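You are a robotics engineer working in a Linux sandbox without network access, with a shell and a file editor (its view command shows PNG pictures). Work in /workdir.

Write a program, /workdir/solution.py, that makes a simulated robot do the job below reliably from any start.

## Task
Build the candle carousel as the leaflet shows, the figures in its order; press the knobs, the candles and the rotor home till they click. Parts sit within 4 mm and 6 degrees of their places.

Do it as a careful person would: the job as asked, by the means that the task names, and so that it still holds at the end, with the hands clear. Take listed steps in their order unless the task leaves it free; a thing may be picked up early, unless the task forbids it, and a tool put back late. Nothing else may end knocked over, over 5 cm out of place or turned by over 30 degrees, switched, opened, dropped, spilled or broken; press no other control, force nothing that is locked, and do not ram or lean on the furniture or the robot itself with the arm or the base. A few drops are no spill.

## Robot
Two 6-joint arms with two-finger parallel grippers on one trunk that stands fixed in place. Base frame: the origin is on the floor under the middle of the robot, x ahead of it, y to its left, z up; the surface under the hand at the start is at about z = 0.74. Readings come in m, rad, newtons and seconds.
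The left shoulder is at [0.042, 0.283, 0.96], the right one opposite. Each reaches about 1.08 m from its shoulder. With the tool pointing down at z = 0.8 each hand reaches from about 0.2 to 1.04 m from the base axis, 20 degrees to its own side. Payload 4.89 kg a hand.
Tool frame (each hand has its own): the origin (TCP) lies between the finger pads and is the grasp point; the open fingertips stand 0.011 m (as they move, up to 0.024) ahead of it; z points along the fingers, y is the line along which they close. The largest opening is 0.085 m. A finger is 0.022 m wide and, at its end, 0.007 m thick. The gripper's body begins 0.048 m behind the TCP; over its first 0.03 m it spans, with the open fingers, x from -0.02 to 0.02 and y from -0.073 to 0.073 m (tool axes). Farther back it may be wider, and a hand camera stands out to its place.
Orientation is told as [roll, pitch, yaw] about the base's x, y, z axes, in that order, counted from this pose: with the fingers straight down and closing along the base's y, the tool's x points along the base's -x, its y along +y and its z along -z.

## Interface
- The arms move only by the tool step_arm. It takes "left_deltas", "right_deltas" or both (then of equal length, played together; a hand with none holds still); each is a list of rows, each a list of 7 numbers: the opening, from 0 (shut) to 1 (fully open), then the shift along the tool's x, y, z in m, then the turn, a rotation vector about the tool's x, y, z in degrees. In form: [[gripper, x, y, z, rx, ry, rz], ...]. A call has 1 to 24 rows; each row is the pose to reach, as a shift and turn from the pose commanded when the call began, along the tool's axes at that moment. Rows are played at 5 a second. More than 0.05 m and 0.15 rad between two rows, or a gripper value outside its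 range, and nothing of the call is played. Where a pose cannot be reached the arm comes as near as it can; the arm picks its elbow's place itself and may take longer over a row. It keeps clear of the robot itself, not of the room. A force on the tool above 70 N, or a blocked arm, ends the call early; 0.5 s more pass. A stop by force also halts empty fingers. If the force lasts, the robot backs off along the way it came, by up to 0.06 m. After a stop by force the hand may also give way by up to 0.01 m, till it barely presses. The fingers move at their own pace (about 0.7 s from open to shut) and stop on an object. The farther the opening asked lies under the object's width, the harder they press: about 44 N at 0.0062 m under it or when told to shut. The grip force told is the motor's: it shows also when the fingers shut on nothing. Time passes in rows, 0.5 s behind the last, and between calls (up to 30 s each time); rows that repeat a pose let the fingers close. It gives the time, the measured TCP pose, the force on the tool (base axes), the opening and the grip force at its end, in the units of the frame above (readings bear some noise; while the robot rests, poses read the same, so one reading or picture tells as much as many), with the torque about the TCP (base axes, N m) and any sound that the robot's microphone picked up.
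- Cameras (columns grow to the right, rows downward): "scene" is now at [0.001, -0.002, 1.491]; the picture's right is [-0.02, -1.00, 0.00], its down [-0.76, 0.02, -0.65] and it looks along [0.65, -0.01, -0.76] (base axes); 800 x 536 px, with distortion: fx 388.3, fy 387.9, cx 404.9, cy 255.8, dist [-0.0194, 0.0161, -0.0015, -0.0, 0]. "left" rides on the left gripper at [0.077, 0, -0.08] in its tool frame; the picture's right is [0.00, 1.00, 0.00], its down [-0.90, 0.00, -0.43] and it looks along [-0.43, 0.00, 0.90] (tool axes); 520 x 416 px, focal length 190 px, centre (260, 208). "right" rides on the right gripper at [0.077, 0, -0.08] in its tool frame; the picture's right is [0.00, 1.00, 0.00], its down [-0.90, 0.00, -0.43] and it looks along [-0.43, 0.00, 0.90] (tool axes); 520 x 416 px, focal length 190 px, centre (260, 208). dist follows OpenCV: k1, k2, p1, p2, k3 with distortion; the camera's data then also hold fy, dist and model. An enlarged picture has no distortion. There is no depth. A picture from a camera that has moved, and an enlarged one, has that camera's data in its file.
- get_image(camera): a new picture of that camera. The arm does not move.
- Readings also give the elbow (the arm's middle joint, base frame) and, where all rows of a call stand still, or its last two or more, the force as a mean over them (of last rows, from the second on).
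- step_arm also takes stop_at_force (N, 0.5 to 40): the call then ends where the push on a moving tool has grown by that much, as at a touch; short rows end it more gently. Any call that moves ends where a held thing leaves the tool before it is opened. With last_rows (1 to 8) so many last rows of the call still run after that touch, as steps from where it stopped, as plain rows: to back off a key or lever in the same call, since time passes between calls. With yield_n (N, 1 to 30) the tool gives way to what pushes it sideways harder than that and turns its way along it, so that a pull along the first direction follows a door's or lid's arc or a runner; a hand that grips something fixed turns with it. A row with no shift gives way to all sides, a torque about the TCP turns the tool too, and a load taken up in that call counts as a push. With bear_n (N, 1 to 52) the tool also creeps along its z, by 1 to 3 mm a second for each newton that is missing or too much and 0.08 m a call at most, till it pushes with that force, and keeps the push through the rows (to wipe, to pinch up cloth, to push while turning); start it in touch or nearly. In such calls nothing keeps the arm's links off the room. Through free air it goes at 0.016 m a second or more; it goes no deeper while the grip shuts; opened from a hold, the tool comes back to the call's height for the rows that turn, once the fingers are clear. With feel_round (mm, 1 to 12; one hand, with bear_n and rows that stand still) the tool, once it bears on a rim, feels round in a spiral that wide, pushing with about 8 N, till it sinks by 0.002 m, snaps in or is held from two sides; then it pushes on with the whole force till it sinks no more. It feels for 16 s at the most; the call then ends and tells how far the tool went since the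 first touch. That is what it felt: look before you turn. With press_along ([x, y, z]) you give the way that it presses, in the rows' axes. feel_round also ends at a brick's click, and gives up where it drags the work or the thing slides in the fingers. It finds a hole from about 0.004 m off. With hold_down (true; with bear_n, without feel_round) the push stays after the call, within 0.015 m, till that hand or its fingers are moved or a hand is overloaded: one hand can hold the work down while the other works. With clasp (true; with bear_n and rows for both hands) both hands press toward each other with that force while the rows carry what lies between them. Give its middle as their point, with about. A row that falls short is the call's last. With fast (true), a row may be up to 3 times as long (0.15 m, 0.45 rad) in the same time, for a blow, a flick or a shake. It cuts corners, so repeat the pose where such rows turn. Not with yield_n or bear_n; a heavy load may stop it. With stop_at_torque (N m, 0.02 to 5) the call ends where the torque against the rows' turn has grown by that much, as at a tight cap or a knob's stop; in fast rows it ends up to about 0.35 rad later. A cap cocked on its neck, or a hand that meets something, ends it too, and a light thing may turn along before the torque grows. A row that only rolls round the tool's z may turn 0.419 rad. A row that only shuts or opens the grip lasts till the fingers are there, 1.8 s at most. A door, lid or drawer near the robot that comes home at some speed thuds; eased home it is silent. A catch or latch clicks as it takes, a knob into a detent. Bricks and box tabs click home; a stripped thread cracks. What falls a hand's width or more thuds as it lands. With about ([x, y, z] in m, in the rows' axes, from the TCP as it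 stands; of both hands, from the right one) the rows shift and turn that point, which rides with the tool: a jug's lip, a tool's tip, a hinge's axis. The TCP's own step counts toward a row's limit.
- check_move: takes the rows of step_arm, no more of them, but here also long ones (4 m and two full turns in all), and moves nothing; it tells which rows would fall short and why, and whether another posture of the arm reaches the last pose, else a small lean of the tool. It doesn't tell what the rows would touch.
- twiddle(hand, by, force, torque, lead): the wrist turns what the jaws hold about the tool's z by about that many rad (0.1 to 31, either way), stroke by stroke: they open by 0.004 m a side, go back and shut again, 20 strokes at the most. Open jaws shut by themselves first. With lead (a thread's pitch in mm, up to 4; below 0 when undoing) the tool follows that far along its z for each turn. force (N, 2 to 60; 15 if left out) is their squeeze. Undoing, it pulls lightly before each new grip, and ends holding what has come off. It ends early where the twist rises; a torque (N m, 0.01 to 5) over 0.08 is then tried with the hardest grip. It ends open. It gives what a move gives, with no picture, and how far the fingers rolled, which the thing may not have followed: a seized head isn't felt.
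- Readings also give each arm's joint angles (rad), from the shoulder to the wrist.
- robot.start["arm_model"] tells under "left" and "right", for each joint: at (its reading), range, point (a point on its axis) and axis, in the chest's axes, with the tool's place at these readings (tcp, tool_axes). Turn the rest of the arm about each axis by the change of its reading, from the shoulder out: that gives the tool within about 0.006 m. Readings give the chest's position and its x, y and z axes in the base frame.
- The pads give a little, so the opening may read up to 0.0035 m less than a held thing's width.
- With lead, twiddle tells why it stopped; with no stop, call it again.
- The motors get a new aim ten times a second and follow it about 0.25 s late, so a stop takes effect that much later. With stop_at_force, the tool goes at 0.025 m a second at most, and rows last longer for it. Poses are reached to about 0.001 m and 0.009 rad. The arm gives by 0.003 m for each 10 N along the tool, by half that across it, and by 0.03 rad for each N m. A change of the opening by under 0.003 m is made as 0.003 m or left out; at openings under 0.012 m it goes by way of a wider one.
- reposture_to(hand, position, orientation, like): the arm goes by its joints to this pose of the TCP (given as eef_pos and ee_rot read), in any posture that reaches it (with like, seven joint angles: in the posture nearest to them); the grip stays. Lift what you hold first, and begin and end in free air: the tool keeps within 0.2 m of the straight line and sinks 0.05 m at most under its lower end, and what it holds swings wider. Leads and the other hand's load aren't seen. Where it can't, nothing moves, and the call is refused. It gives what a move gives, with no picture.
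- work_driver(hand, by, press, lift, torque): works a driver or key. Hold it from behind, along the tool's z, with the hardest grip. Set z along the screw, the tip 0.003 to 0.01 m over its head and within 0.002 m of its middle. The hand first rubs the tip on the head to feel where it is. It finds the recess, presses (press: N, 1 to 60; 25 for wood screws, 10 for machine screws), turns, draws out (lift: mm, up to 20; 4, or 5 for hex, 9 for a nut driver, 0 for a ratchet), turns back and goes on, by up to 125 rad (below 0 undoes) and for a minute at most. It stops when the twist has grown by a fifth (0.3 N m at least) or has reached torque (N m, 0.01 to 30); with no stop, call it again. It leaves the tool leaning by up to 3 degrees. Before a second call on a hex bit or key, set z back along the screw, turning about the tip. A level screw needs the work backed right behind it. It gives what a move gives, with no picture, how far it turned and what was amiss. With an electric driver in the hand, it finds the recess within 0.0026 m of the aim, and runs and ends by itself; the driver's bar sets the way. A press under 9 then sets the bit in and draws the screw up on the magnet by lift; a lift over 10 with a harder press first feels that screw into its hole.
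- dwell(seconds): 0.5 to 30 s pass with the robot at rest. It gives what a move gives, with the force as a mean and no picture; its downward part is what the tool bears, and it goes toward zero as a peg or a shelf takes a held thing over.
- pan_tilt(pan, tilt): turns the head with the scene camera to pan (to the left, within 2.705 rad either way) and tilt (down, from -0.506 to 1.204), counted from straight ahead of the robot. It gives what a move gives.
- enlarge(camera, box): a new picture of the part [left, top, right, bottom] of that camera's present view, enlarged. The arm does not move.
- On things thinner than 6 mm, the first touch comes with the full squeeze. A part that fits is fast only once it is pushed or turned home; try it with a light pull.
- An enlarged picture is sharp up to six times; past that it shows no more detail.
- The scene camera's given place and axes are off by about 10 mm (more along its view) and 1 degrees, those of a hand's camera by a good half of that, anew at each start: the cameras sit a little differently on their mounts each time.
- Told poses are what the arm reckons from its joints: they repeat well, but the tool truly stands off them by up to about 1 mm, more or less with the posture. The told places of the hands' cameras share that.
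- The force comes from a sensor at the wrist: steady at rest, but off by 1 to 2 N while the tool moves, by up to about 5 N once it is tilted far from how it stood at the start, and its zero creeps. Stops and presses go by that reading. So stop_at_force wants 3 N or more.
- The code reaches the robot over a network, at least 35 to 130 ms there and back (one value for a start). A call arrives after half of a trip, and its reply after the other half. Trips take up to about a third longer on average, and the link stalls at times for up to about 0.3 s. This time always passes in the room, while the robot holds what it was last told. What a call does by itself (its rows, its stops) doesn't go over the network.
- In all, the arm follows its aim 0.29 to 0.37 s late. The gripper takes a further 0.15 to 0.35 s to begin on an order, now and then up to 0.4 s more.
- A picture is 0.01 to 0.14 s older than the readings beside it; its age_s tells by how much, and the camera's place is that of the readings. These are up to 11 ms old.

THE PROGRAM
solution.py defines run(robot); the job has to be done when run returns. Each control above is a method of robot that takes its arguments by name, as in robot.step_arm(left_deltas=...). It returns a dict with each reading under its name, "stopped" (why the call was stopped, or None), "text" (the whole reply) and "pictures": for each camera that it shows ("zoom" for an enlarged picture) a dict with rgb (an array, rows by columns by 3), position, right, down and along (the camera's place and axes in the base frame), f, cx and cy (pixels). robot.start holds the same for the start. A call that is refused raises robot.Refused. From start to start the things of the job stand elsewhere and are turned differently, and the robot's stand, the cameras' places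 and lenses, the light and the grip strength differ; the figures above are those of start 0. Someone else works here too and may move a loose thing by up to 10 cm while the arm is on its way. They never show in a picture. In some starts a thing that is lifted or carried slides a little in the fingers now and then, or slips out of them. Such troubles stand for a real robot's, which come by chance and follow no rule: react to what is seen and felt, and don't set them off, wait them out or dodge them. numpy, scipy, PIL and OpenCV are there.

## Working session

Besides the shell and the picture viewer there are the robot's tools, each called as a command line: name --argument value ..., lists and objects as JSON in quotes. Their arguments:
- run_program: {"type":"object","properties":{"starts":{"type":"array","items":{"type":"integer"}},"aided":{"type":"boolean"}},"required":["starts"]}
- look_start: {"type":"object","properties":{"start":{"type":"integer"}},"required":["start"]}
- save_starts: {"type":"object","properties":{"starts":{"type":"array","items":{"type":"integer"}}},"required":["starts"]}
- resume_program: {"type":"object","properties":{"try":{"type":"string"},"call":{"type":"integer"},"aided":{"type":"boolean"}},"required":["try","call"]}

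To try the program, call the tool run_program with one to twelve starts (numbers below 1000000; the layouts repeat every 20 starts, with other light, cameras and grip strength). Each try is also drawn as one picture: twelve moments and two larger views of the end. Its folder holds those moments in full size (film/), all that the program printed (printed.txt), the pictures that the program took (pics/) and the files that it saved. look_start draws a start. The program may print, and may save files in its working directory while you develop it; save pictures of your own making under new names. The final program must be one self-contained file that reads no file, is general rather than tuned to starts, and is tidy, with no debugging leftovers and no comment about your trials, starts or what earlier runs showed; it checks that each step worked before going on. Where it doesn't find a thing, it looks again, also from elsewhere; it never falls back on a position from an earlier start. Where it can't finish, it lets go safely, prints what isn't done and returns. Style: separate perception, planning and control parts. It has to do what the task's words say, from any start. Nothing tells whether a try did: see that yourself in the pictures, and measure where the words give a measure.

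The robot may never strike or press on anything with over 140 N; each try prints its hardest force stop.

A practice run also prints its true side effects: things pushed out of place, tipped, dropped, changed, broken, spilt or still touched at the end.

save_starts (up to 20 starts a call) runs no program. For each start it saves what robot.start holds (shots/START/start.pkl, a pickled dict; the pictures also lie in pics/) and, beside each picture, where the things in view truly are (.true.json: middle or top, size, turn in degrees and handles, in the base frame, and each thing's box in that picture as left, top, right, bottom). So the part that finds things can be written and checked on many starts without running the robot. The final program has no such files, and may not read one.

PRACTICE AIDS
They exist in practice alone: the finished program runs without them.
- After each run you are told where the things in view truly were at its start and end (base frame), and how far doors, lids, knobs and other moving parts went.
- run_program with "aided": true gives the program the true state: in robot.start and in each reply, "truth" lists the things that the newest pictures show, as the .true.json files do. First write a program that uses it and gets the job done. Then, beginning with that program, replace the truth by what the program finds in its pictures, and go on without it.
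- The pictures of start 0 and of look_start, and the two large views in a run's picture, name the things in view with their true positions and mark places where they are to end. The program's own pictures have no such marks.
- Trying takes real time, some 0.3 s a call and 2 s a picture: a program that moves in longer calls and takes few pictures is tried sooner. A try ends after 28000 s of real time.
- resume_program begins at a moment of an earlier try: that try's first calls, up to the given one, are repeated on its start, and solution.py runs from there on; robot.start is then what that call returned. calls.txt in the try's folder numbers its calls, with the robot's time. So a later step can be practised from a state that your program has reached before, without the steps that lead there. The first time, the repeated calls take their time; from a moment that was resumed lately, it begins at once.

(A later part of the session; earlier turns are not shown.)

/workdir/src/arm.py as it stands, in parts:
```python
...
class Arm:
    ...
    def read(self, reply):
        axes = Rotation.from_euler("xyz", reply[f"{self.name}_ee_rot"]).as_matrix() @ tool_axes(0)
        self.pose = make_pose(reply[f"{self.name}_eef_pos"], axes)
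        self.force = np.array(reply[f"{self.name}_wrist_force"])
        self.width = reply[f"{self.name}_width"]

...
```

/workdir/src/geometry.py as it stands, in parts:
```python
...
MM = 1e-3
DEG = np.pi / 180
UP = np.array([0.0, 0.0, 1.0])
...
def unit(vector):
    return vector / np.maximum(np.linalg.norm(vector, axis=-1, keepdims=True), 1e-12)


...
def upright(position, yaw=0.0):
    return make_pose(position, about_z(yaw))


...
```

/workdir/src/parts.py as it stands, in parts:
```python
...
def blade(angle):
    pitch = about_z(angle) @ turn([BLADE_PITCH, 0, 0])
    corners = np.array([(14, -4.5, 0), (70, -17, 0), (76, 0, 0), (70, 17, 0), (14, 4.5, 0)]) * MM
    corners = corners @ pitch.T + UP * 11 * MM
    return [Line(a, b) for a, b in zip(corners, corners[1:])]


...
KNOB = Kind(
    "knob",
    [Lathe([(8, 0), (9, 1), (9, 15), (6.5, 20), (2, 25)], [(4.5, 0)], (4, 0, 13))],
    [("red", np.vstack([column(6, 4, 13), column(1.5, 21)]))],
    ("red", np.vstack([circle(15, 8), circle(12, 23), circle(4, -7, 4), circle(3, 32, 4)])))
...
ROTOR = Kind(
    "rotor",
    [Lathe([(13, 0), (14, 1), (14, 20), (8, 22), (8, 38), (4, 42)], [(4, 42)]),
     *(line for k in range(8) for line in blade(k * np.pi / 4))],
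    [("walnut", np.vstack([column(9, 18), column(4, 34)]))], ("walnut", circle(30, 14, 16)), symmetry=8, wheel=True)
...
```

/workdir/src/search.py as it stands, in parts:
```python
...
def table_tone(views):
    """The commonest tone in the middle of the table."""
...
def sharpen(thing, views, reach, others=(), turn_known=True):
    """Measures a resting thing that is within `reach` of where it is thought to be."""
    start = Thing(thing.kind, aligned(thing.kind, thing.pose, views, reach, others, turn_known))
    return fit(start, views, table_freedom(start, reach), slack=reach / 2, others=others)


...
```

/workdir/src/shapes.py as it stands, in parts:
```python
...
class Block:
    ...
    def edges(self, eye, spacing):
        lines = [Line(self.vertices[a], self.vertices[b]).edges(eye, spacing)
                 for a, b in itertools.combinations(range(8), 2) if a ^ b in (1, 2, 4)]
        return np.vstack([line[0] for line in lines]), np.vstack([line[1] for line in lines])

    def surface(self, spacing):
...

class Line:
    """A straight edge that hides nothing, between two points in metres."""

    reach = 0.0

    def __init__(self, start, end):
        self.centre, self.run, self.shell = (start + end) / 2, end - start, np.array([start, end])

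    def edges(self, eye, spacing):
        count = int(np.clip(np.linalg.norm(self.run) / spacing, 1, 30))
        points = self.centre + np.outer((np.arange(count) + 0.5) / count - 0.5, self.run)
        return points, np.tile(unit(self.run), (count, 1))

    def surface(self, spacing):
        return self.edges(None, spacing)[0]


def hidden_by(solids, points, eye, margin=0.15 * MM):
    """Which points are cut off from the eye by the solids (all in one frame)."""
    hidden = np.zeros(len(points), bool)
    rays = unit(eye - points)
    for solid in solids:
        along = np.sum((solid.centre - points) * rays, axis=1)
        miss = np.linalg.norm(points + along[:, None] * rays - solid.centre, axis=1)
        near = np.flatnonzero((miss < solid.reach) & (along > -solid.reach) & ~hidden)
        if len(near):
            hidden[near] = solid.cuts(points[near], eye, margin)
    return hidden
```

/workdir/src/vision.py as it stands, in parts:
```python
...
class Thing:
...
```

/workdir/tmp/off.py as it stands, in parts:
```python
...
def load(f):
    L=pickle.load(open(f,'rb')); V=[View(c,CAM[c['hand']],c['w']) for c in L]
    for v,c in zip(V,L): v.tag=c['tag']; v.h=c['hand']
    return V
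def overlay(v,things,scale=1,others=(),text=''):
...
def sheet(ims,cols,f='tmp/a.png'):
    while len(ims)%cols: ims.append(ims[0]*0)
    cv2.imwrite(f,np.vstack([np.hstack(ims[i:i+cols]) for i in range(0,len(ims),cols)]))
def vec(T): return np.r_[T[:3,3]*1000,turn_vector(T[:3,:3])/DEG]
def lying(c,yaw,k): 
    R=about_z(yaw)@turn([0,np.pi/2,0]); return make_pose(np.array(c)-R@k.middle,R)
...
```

```bash
cd /workdir && cat tmp/off.py tmp/e_survey.py tmp/t13.py tmp/tune.py tmp/t7.py tmp/show.py tmp/cat.py; ls runs/007_start0 runs/007_start0/pics | head -30; ls shots/0 shots/0/pics
```

```text
import sys,os; os.environ['OMP_NUM_THREADS']='1'; os.environ['OPENBLAS_NUM_THREADS']='1'
sys.path.insert(0,'src')
from vision import *
import pickle,time
np.set_printoptions(precision=2,suppress=True,linewidth=170)
ST=pickle.load(open('shots/0/start.pkl','rb'))
def tool_of(r,h): return make_pose(r[h+'_eef_pos'],Rotation.from_euler('xyz',r[h+'_ee_rot']).as_matrix()@np.diag([-1.,1,-1]))
CAM={h:Camera(ST['pictures'][h],tool_of(ST,h)) for h in('left','right')}
for h in CAM:
    m=np.load(f'tmp/mount_{h}.npy'); CAM[h].correction=make_pose(m[:3]*MM,turn(m[3:]*DEG))
def load(f):
    L=pickle.load(open(f,'rb')); V=[View(c,CAM[c['hand']],c['w']) for c in L]
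    for v,c in zip(V,L): v.tag=c['tag']; v.h=c['hand']
    return V
def overlay(v,things,scale=1,others=(),text=''):
    im=cv2.resize(v.rgb[...,::-1],None,fx=scale,fy=scale,interpolation=cv2.INTER_CUBIC).copy()
    for t in things:
        P,T=v.outline(t.kind,t.pose,others)
        if not len(P): continue
        W=transform(t.pose,P); uv=v.project(W); _,g,c=v.match(W,T@t.pose[:3,:3].T,2)
        for p,ok in zip(uv,(c>.5)&(abs(g)<1.3)): cv2.circle(im,tuple(np.round(((p+.5)*scale-.5)*8).astype(int)),8,(0,255,0) if ok else (255,0,255),-1,cv2.LINE_AA,3)
    cv2.putText(im,text,(4,16),0,.5,(255,255,0),2)
    return im
def sheet(ims,cols,f='tmp/a.png'):
    while len(ims)%cols: ims.append(ims[0]*0)
    cv2.imwrite(f,np.vstack([np.hstack(ims[i:i+cols]) for i in range(0,len(ims),cols)]))
def vec(T): return np.r_[T[:3,3]*1000,turn_vector(T[:3,:3])/DEG]
def lying(c,yaw,k): 
    R=about_z(yaw)@turn([0,np.pi/2,0]); return make_pose(np.array(c)-R@k.middle,R)
import json,glob
def survey(k):
    st=pickle.load(open(f'shots/{k}/start.pkl','rb'))
    cams={h:Camera(st['pictures'][h],tool_of(st,h)) for h in('left','right')}
    L=pickle.load(open(f'runs/{"009" if k<10 else "010"}_start{k}/log.pkl','rb'))
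    return cams,[View(c,cams[c['hand']],c['w']) for c in L]
def truth(k): return json.load(open(f'shots/{k}/pics/000_scene.true.json'))['things']
def rect(v,origin,ex,ey,w,h,px=.001):
    g=np.stack(np.meshgrid(np.arange(w),np.arange(h)),-1)*px
    P=np.array(origin)+g[...,:1]*np.array(ex)+g[...,1:]*np.array(ey); uv=v.project(P)
    im=lookup(v.rgb,uv); im[~v.shows(uv,0)]=0; return im[...,::-1].copy()
def csurvey(k):
    cams,V=survey(k); c,p=pickle.load(open('tmp/cals.pkl','rb'))[k]
    for h in cams: cams[h].correction,cams[h].table_tone=c[h]
    return V,Thing(BASE,p)
import pickle
def run(robot):
    arms=[Arm(robot,'left'),Arm(robot,'right')]
    log=[]
    P=[(.47,.36,-20,0),(.76,.36,5,10),(.80,.08,30,12),(.62,.15,75,0),(.50,.05,15,0)]
    def park(a): a.move(make_pose([.35,a.kinematics.side*.55,1.2],tool_axes(0)))
    for a in arms: a.move(shifted(a.aim,UP*(1.15-a.aim[2,3])))
    park(arms[0])
    for a in arms[::-1]:
        s=a.kinematics.side
        for x,y,yaw,tilt in P:
            ok=a.move(make_pose([x,s*y,1.15],tool_axes(s*yaw*DEG,tilt*DEG)))
            if not ok: print('short',a.name,x,y)
            for box in ([20,0,307,230],[213,0,500,230]):
                c=next(iter(robot.enlarge(camera=a.name,box=box)['pictures'].values()))
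                log.append(dict(c,hand=a.name,tag='tile',w=a.width,p=a.pose[:3,3],R=a.pose[:3,:3]))
        if s<0: park(a)
    pickle.dump(log,open('log.pkl','wb'))
exec(open('tmp/off.py').read())
from search import *
import multiprocessing as mp
def one(k):
    V,b=csurvey(k); tr=truth(k); t0=time.time()
    S=Scene(b,V); s=''
    for th in S.loose:
        T=[t for t in tr if t['name'].endswith(th.kind.name)]
        t=min(T,key=lambda t:np.linalg.norm((th.middle-t['centre'])[:2])); e=np.linalg.norm((th.middle-t['centre'])[:2])*1000
        if e>3.5 and not(th.kind is CANDLE and 44<e<49): s+=' %s %.1f'%(th.kind.name,e)
        if th.kind is KNOB: s+=' yaw %.0f'%wrap(heading(th.pose[:3,2])/DEG-t['yaw'],360)
    print(k,len(S.loose),len(S.clutter),'%.0f s'%(time.time()-t0),s,flush=True)
    return dict(base=S.base.pose,loose=[(t.kind.name,t.pose) for t in S.loose],stands=[t.pose for t in S.stands],rack=S.rack.pose,clutter=S.clutter)
with mp.Pool(2) as p: R=p.map(one,range(20),1)
pickle.dump(R,open('tmp/scenes.pkl','wb'))
ims=[]
for k,r in enumerate(R):
    im=np.zeros((280,420,3),np.uint8); px=lambda P:(np.clip((1.25-P[:,0])/.004,0,279).astype(int),np.clip((.84-P[:,1])/.004,0,419).astype(int))
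    KK={x.name:x for x in(BEARING,SPINDLE,TURNTABLE,GNOME,SNOWMAN,FIR,POST,CROSSBAR,KNOB,CANDLE,ROTOR)}
    for kind,p in [(BASE,r['base']),(RACK,r['rack'])]+[(STAND,p) for p in r['stands']]+[(KK[n],p) for n,p in r['loose']]: im[px(transform(p,kind.cloud))]=(0,160,0)
    C=r['clutter']; C=C[np.argsort(C[:,2])]
    for d in ([0,0,0],[.004,0,0],[0,.004,0],[.004,.004,0]): im[px(C+d)]=np.c_[np.clip((C[:,2]-.74)*1500,0,255),np.clip((C[:,2]-.74)*1500,0,255),C[:,2]*0+255]
    cv2.putText(im,str(k),(4,16),0,.6,(255,255,0),2); ims.append(im)
sheet(ims,5)
from scipy.spatial import cKDTree
def tune(build,p0,groups,sig=1.0,rounds=8,cal=False,posefree=None,reach0=5):
    """groups: list of [views, pose]; build(p)->solids"""
    names=list(p0); p=np.array([p0[n] for n in names],float); n=len(p)
    mk=lambda p:Kind('x',build(dict(zip(names,p))),[])
    per=12 if cal else 6
    pf=np.array([.005,.005,.0007,.003,.003,.05] if posefree is None else posefree)
    first=[g[1].copy() for g in groups]
    for r in range(rounds):
        K=mk(p); Ks=[mk(p+.04*np.eye(n)[i]) for i in range(n)]
        N=n+per*len(groups); A=np.zeros((N,N)); b=np.zeros(N); hit=tot=0; sq=[]
        A[:n,:n]=np.eye(n)/sig**2; b[:n]=-(p-np.array(list(p0.values())))/sig**2
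        for gi,g in enumerate(groups):
            o=n+per*gi; pose=g[1]
            A[o:o+6,o:o+6]+=np.diag(1/pf**2); b[o:o+6]-=np.r_[pose[:3,3]-first[gi][:3,3],turn_vector(pose[:3,:3]@first[gi][:3,:3].T)]/pf**2
            if cal: A[o+6:o+12,o+6:o+12]+=np.eye(6)/.01**2
            for v in g[0]:
                oth=g[2] if len(g)>2 else ()
                P,T=v.outline(K,pose,oth)
                if len(P)<10: continue
                W=transform(pose,P); reach=max(2,reach0*(1-r/(rounds-2)))
                m,gap,c=v.match(W,T@pose[:3,:3].T,reach)
                J=np.zeros((len(P),N)); eye=transform(inverse(pose),v.pose[:3,3]); sp=max(4*v.pixel_size(transform(pose,K.middle)),.6*MM)
                for i in range(n):
                    Q=np.vstack([s.edges(eye,sp)[0] for s in Ks[i].solids]); d,ix=cKDTree(Q).query(P)
                    D=(Q[ix]-P)*(d<.12*MM)[:,None]; J[:,i]=np.sum(m*(D@pose[:3,:3].T),1)/.04
                rows=np.c_[m,np.cross(W-pose[:3,3],m)]; J[:,o:o+6]=rows
                if cal:
                    ax,lev=v.pose[:3,:3],pose[:3,3]-v.pose[:3,3]
                    J[:,o+6:o+12]=-np.c_[rows[:,:3]@ax,(rows[:,3:]+np.cross(lev,rows[:,:3]))@ax]
                w=c/(1+(gap/(.4*reach))**2)
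                A+=J.T*w@J; b+=J.T@(w*gap); hit+=np.sum(c*ramp(abs(gap),1.8,1)); tot+=len(P)
        s=np.linalg.solve(A,b); p=p+s[:n]
        for gi,g in enumerate(groups):
            o=n+per*gi; g[1]=nudged(g[1],s[o:o+6])
            if cal: c=g[0][0].camera; c.correction=c.correction@nudged(np.eye(4),s[o+6:o+12])
    sd=np.sqrt(np.diag(np.linalg.inv(A)))[:n]
    print('quality %.2f'%(hit/tot),' '.join('%s=%.2f(%.2f)'%x for x in zip(names,p,sd)))
    return mk(p)
exec(open('tmp/off.py').read()); exec(open('tmp/tune.py').read())
V6=load('runs/006_start0/log.pkl'); V=load('runs/007_start0/log.pkl'); V8=load('runs/008_start0/log.pkl')
G=[]
for h,vs in(('right',V6),('left',V)):
    vs=[v for v in vs if v.tag in('base','ring')]+[v for v in V8 if v.tag=='tile' and v.h==h]
    b=calibrate(CAM[h],vs,Thing(BASE,upright([.595,.048,.74],0)),2*MM); b.pose[2,3]=.74; G.append([vs,b.pose])
def build(p):
    return [Lathe([(p['R'],0),(p['R'],p['zc']),(p['rc'],p['top'])],[(p['rc'],p['top'])]),tube(p['ro'],p['ri'],p['top'],p['rt']),
      *(tube(p['so'],p['si'],p['top'],32,(s*p['sx'],0)) for s in(1,-1)),
      *(tube(p['co'],p['ci'],p['top'],p['ct'],(a*p['cx'],b*p['cy'])) for a in(1,-1) for b in(1,-1))]
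K=tune(build,dict(R=100,zc=15,rc=97,top=18,ro=14.5,ri=10.9,rt=24.5,so=11.3,si=6.4,sx=74,co=10.75,ci=7.75,ct=31.4,cx=52.7,cy=62.8),G,cal=True,rounds=10)
for g in G: print(vec(g[1]),vec(g[0][0].camera.correction))
import sys,pickle,cv2,numpy as np
L=pickle.load(open(sys.argv[1],'rb')); cols=int(sys.argv[2]); sc=float(sys.argv[3]); tags=sys.argv[4:]
ims=[]
for k,c in enumerate(L):
    if c['tag'] in tags or str(k) in tags:
        im=cv2.resize(c['rgb'][...,::-1],None,fx=sc,fy=sc,interpolation=cv2.INTER_AREA).copy(); cv2.putText(im,f"{k} {c['tag']}",(5,18),0,.55,(255,255,0),2); ims.append(im)
while len(ims)%cols: ims.append(ims[0]*0)
cv2.imwrite('tmp/a.png',np.vstack([np.hstack(ims[i:i+cols]) for i in range(0,len(ims),cols)]))
import sys, cv2, numpy as np
out=sys.argv[1]; cols=int(sys.argv[2]); fs=sys.argv[3:]
ims=[cv2.imread(f) for f in fs]
h=max(i.shape[0] for i in ims); w=max(i.shape[1] for i in ims)
rows=(len(ims)+cols-1)//cols
M=np.zeros((rows*h,cols*w,3),np.uint8)
for k,i in enumerate(ims):
    M[k//cols*h:k//cols*h+i.shape[0],k%cols*w:k%cols*w+i.shape[1]]=i
cv2.imwrite(out,M)
runs/007_start0:
calls.txt
film
film.png
log.pkl
pics
printed.txt
solution.py

runs/007_start0/pics:
000_left.json
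000_left.png
000_right.json
000_right.png
000_scene.json
000_scene.png
004_zoom.json
004_zoom.png
006_zoom.json
006_zoom.png
009_zoom.json
009_zoom.png
011_zoom.json
011_zoom.png
014_zoom.json
014_zoom.png
016_zoom.json
016_zoom.png
023_zoom.json
023_zoom.png
shots/0:
pics
start.pkl

shots/0/pics:
000_left.json
000_left.png
000_left.true.json
000_right.json
000_right.png
000_right.true.json
000_scene.json
000_scene.png
000_scene.true.json
```

View /workdir/start0/pics/000_scene.png

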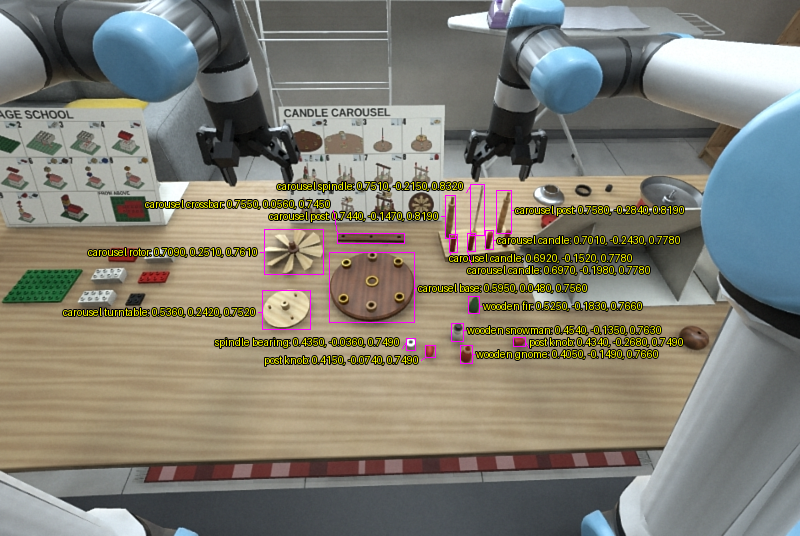

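```bash
cd /workdir && python -c "
import pickle
L=pickle.load(open('runs/007_start0/log.pkl','rb'))
print([(i,c['tag']) for i,c in enumerate(L)])
"; python - <<'E'
import json
for t in json.load(open('/workdir/shots/0/pics/000_scene.true.json'))['things']: print({k:v for k,v in t.items() if k!='box'})
E
ls runs/002_start1 runs/003_start0 runs/004_start1/pics runs/005_start0/pics pics
```

```text
[(0, 'base'), (1, 'base'), (2, 'base'), (3, 'base'), (4, 'base'), (5, 'base'), (6, 'bearing_side'), (7, 'bearing_top'), (8, 'bearing_held'), (9, 'bearing_show'), (10, 'bearing_under'), (11, 'fir_side'), (12, 'fir_top'), (13, 'fir_held'), (14, 'fir_show'), (15, 'fir_under'), (16, 'snowman_side'), (17, 'snowman_top'), (18, 'snowman_held'), (19, 'snowman_show'), (20, 'snowman_under'), (21, 'gnome_side'), (22, 'gnome_top'), (23, 'gnome_held'), (24, 'gnome_show'), (25, 'gnome_under'), (26, 'knob_side'), (27, 'knob_top'), (28, 'knob_held'), (29, 'knob_show'), (30, 'knob_under'), (31, 'candle_side'), (32, 'candle_top'), (33, 'candle_held'), (34, 'candle_show'), (35, 'candle_under'), (36, 'spindle_side'), (37, 'spindle_top'), (38, 'spindle_held'), (39, 'spindle_show'), (40, 'spindle_foot'), (41, 'spindle_under'), (42, 'post_side'), (43, 'post_top'), (44, 'post_held'), (45, 'post_show'), (46, 'post_foot'), (47, 'post_under'), (48, 'turntable_side'), (49, 'turntable_top'), (50, 'turntable_held'), (51, 'turntable_show'), (52, 'turntable_under'), (53, 'rotor_side'), (54, 'rotor_top'), (55, 'rotor_held'), (56, 'rotor_show'), (57, 'rotor_under'), (58, 'bar'), (59, 'bar'), (60, 'bar')]
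{'name': 'carousel base', 'centre': [0.595, 0.048, 0.756], 'size': [0.2, 0.2, 0.032], 'yaw': -180.0, 'tilt': 0, 'foot_top_z': [0.74, 0.772]}
{'name': 'spindle bearing', 'centre': [0.435, -0.036, 0.749], 'size': [0.02, 0.02, 0.018], 'yaw': -100.0, 'tilt': 0, 'foot_top_z': [0.74, 0.758]}
{'name': 'carousel spindle', 'centre': [0.751, -0.215, 0.832], 'size': [0.016, 0.016, 0.175], 'yaw': 96.0, 'tilt': 0, 'foot_top_z': [0.745, 0.92]}
{'name': 'carousel turntable', 'centre': [0.536, 0.242, 0.752], 'size': [0.104, 0.099, 0.025], 'yaw': 62.0, 'tilt': 0, 'foot_top_z': [0.74, 0.765]}
{'name': 'wooden fir', 'centre': [0.525, -0.183, 0.766], 'size': [0.024, 0.024, 0.052], 'yaw': -50.0, 'tilt': 0, 'foot_top_z': [0.74, 0.792]}
{'name': 'wooden snowman', 'centre': [0.454, -0.135, 0.763], 'size': [0.024, 0.024, 0.047], 'yaw': 124.0, 'tilt': 0, 'foot_top_z': [0.74, 0.787]}
{'name': 'wooden gnome', 'centre': [0.405, -0.149, 0.766], 'size': [0.024, 0.024, 0.052], 'yaw': 91.0, 'tilt': 0, 'foot_top_z': [0.74, 0.792]}
{'name': 'carousel post', 'centre': [0.744, -0.147, 0.819], 'size': [0.017, 0.017, 0.148], 'yaw': 96.0, 'tilt': 0, 'foot_top_z': [0.745, 0.893]}
{'name': 'carousel post', 'centre': [0.758, -0.284, 0.819], 'size': [0.017, 0.017, 0.148], 'yaw': 96.0, 'tilt': 0, 'foot_top_z': [0.745, 0.893]}
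{'name': 'carousel crossbar', 'centre': [0.755, 0.056, 0.745], 'size': [0.176, 0.024, 0.01], 'yaw': -93.0, 'tilt': 0, 'foot_top_z': [0.74, 0.75]}
{'name': 'post knob', 'centre': [0.434, -0.268, 0.749], 'size': [0.018, 0.018, 0.025], 'yaw': -110.0, 'tilt': 90, 'foot_top_z': [0.74, 0.758]}
{'name': 'post knob', 'centre': [0.415, -0.074, 0.749], 'size': [0.018, 0.018, 0.025], 'yaw': 171.0, 'tilt': 90, 'foot_top_z': [0.74, 0.758]}
{'name': 'carousel rotor', 'centre': [0.709, 0.251, 0.761], 'size': [0.152, 0.152, 0.042], 'yaw': 86.0, 'tilt': 0, 'foot_top_z': [0.74, 0.782]}
{'name': 'carousel candle', 'centre': [0.692, -0.152, 0.778], 'size': [0.014, 0.014, 0.066], 'yaw': 96.0, 'tilt': 0, 'foot_top_z': [0.745, 0.811]}
{'name': 'carousel candle', 'centre': [0.697, -0.198, 0.778], 'size': [0.014, 0.014, 0.066], 'yaw': 96.0, 'tilt': 0, 'foot_top_z': [0.745, 0.811]}
{'name': 'carousel candle', 'centre': [0.701, -0.243, 0.778], 'size': [0.014, 0.014, 0.066], 'yaw': 96.0, 'tilt': 0, 'foot_top_z': [0.745, 0.811]}
pics:

runs/002_start1:
pics

runs/003_start0:
calls.txt
film
film.png
pics
printed.txt
solution.py

runs/004_start1/pics:
000_left.json
000_left.png
000_right.json
000_right.png
000_scene.json
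000_scene.png
001_zoom.json
001_zoom.png

runs/005_start0/pics:
000_left.json
000_left.png
000_right.json
000_right.png
000_scene.json
000_scene.png
006_scene.json
006_scene.png
007_zoom.json
007_zoom.png
008_zoom.json
008_zoom.png
009_right.json
009_right.png
010_zoom.json
010_zoom.png
015_right.json
015_right.png
```

```bash
cd /workdir && python tmp/show.py runs/007_start0/log.pkl 5 0.6 8 9 10 13 15 26 27 28 29 30 33 34 38 39 40 44 45 46 50 52 55 56 57 58 59 && cp tmp/a.png tmp/b.png; python -c "
import cv2; print(cv2.imread('/workdir/runs/004_start1/pics/001_zoom.png').shape)"
```

```text
(538, 800, 3)
```

View /workdir/tmp/b.png

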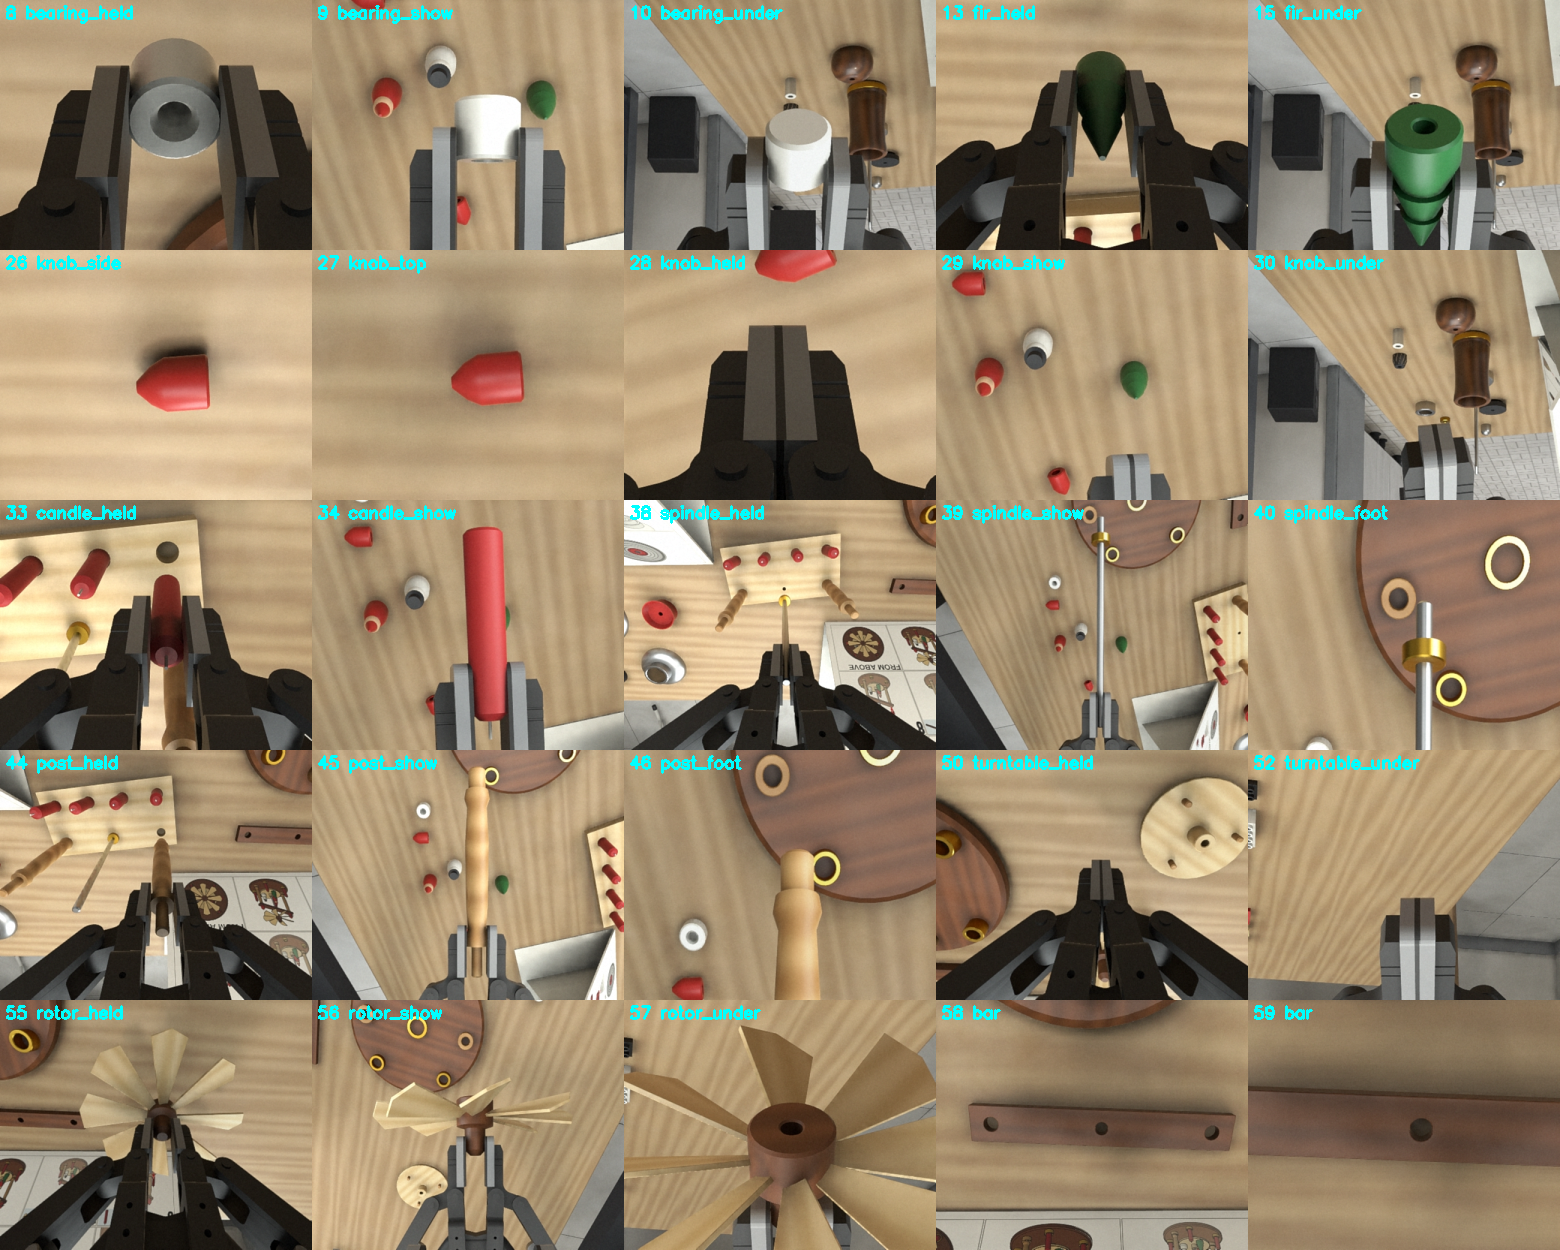

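View /workdir/runs/004_start1/pics/001_zoom.png

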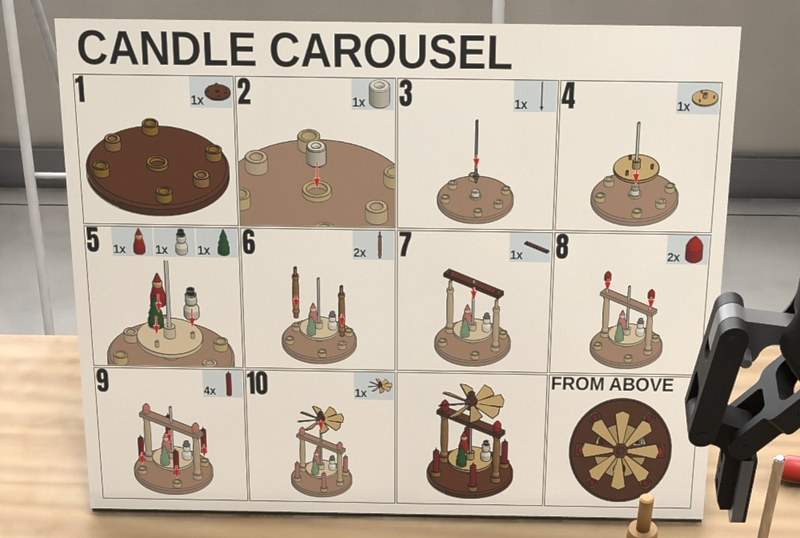

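```bash
cd /workdir && python - <<'E'
import pickle,numpy as np
np.set_printoptions(precision=3,suppress=True,linewidth=170)
st=pickle.load(open('shots/0/start.pkl','rb'))
print(st.keys())
print(np.array(st['arm_model']['right']['range']))
R=pickle.load(open('tmp/scenes.pkl','rb'))
print([len(r['clutter']) for r in R],[len(r['stands']) for r in R])
E
sed -n 1,12p runs/007_start0/calls.txt; grep -n -i -m5 "sound\|microphone\|heard" -r runs/*/printed.txt | cut -c1-400; head -c 1500 runs/005_start0/printed.txt
```

```text
dict_keys(['stopped', 'text', 't', 'left_eef_pos', 'left_ee_rot', 'left_wrist_force', 'left_moment', 'left_width', 'left_grip_force', 'left_joint angles', 'left_elbow', 'right_eef_pos', 'right_ee_rot', 'right_wrist_force', 'right_moment', 'right_width', 'right_grip_force', 'right_joint angles', 'right_elbow', 'chest position', 'chest axes', 'head pan, tilt', 'pictures', 'arm_model'])
[[-2.967  2.967]
 [-1.658  1.955]
 [ 0.     0.   ]
 [ 0.035  2.862]
 [-1.152  4.765]
 [-2.967  2.967]
 [-3.054  3.054]]
[16104, 14624, 10536, 15374, 4760, 14718, 4484, 14486, 7538, 14358, 14884, 4700, 10594, 15954, 4134, 14616, 13460, 10074, 14774, 13806] [2, 2, 2, 2, 3, 2, 3, 2, 2, 2, 2, 3, 2, 2, 3, 2, 2, 2, 2, 2]
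1 2.7 s step_arm
2 5.0 s step_arm
3 5.1 s enlarge
4 8.0 s step_arm
5 8.1 s enlarge
6 11.6 s step_arm
7 11.7 s enlarge
8 14.0 s step_arm
9 14.1 s enlarge
10 17.8 s step_arm
11 17.9 s enlarge
12 22.4 s step_arm
dict_keys(['stopped', 'text', 't', 'left_eef_pos', 'left_ee_rot', 'left_wrist_force', 'left_moment', 'left_width', 'left_grip_force', 'left_joint angles', 'left_elbow', 'right_eef_pos', 'right_ee_rot', 'right_wrist_force', 'right_moment', 'right_width', 'right_grip_force', 'right_joint angles', 'right_elbow', 'chest position', 'chest axes', 'head pan, tilt', 'truth', 'pictures', 'arm_model'])
rows 6 t 1.9 real 1.1 err [-0.2 -0.3 -0.6] [-0.002 -0.002 -0.   ] []
t: 1.9
left_eef_pos: [0.5683, 0.2184, 1.0825]
left_ee_rot: [0.0, -0.001, -0.002]
left_wrist_force: [0.5, -0.1, -0.2]
left_moment: [0.02, 0.06, 0.01]
left_width: 0.0852
left_grip_force: 0.1
left_joint angles: [0.131, 0.099, 0.0, 1.621, 1.721, 1.571, 0.129]
left_elbow: [0.1009, 0.4081, 1.3831]
right_eef_pos: [0.4998, -0.1003, 0.9494]
right_ee_rot: [-0.002, -0.002, 0.0]
right_wrist_force: [0.1, -0.1, 0.3]
right_moment: [0.03, 0.02, 0.01]
right_width: 0.0852
right_grip_force: 0.0
right_joint angles: [0.38, 0.194, 0.0, 1.871, 2.065, 1.573, 0.38]
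right_elbow: [0.133, -0.383, 1.3771]
right joints allow a turn about the tool's z of: [2.618, -3.316]
chest position: [-0.0, -0.0001, 0.96]
chest axes: [[1.0, 0.0, 0.0], [0.0, 1.0, 0.0], [0.0, 0.0, 1.0]]
head pan, tilt: [-0.023, 0.867]
dict_keys(['stopped', 'text', 't', 'left_eef_pos', 'left_ee_rot', 'left_wrist_force', 'left_moment', 'left_width', 'left_grip_force', 'left_joint angles', 'left_elbow', 'right_eef_pos', 'right_ee_rot', 'right_wrist_force', 'right_moment', 'right_width'
```

```bash
cd /workdir && python - <<'E'
import re
s=open('src/shapes.py').read()
old=s[s.index('class Line:'):s.index('def hidden_by')]
new='''class Vane:
    """A thin, flat and convex plate, given by its corners in metres."""

    def __init__(self, corners):
        self.shell, self.centre = corners, corners.mean(axis=0)
        self.reach = np.linalg.norm(corners - self.centre, axis=1).max()
        self.sides = list(zip(corners, np.roll(corners, -1, axis=0)))
        self.normal = unit(np.cross(corners[1] - corners[0], corners[2] - corners[1]))
        self.inward = unit(np.cross(self.normal, np.roll(corners, -1, axis=0) - corners))

    def cuts(self, points, eye, margin):
        share = (self.centre - points) @ self.normal / ((eye - points) @ self.normal + 1e-12)
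        hits = points + share[:, None] * (eye - points)
        depth = np.sum((hits[:, None] - self.shell) * self.inward, axis=-1).min(axis=1)
        return (share > 0.005) & (share < 1) & (depth > margin)

    def edges(self, eye, spacing):
        return straight_edges(self.sides, spacing)

    def surface(self, spacing):
        rim = self.edges(None, spacing)[0]
        return np.vstack([rim, (rim[::2] + self.centre) / 2])


def straight_edges(ends, spacing):
    """Points and tangents along straight edges, each given by its two ends."""
    points, tangents = [], []
    for start, end in ends:
        count = int(np.clip(np.linalg.norm(end - start) / spacing, 1, 30))
        points.append(start + np.outer((np.arange(count) + 0.5) / count, end - start))
        tangents.append(np.tile(unit(end - start), (count, 1)))
    return np.vstack(points), np.vstack(tangents)


'''
s=s.replace(old,new)
s=s.replace('''        lines = [Line(self.vertices[a], self.vertices[b]).edges(eye, spacing)
                 for a, b in itertools.combinations(range(8), 2) if a ^ b in (1, 2, 4)]
        return np.vstack([line[0] for line in lines]), np.vstack([line[1] for line in lines])
''','''        pairs = [[a, b] for a, b in itertools.combinations(range(8), 2) if a ^ b in (1, 2, 4)]
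        return straight_edges(self.vertices[pairs], spacing)
''')
open('src/shapes.py','w').write(s)
s=open('src/parts.py').read()
s=s.replace('''    corners = corners @ pitch.T + UP * 11 * MM
    return [Line(a, b) for a, b in zip(corners, corners[1:])]
''','''    return Vane(corners @ pitch.T + UP * 11 * MM)
''')
s=s.replace("*(line for k in range(8) for line in blade(k * np.pi / 4))],","*(blade(k * np.pi / 4) for k in range(8))],")
open('src/parts.py','w').write(s)
E
cat > tmp/t14.py <<'E'
exec(open('tmp/off.py').read())
from search import *
V=load('runs/007_start0/log.pkl')
for v in V: v.camera.table_tone=table_tone([u for u in V if u.tag=='base'])
vs=[V[53],V[54]]
t=sharpen(Thing(ROTOR,upright([.709,.251,.74],86*DEG)),vs,5*MM,turn_known=False); print(vec(t.pose),t.quality)
ims=[overlay(v,[t],1.5) for v in vs]
vs=[V[26],V[27]]
t=sharpen(Thing(KNOB,lying([.415,-.074,.749],171*DEG,KNOB)),vs,3*MM); print(vec(t.pose),t.quality,t.middle)
ims+=[overlay(v,[t],1.5) for v in vs]
sheet(ims,2)
E
python tmp/t14.py
```

```text
[708.82 250.92 740.34   0.     0.    85.8 ] 0.7471541852923171
[ 423.88  -81.92  749.   -114.79   23.09  114.79] 0.0 [ 0.41 -0.08  0.75]
```

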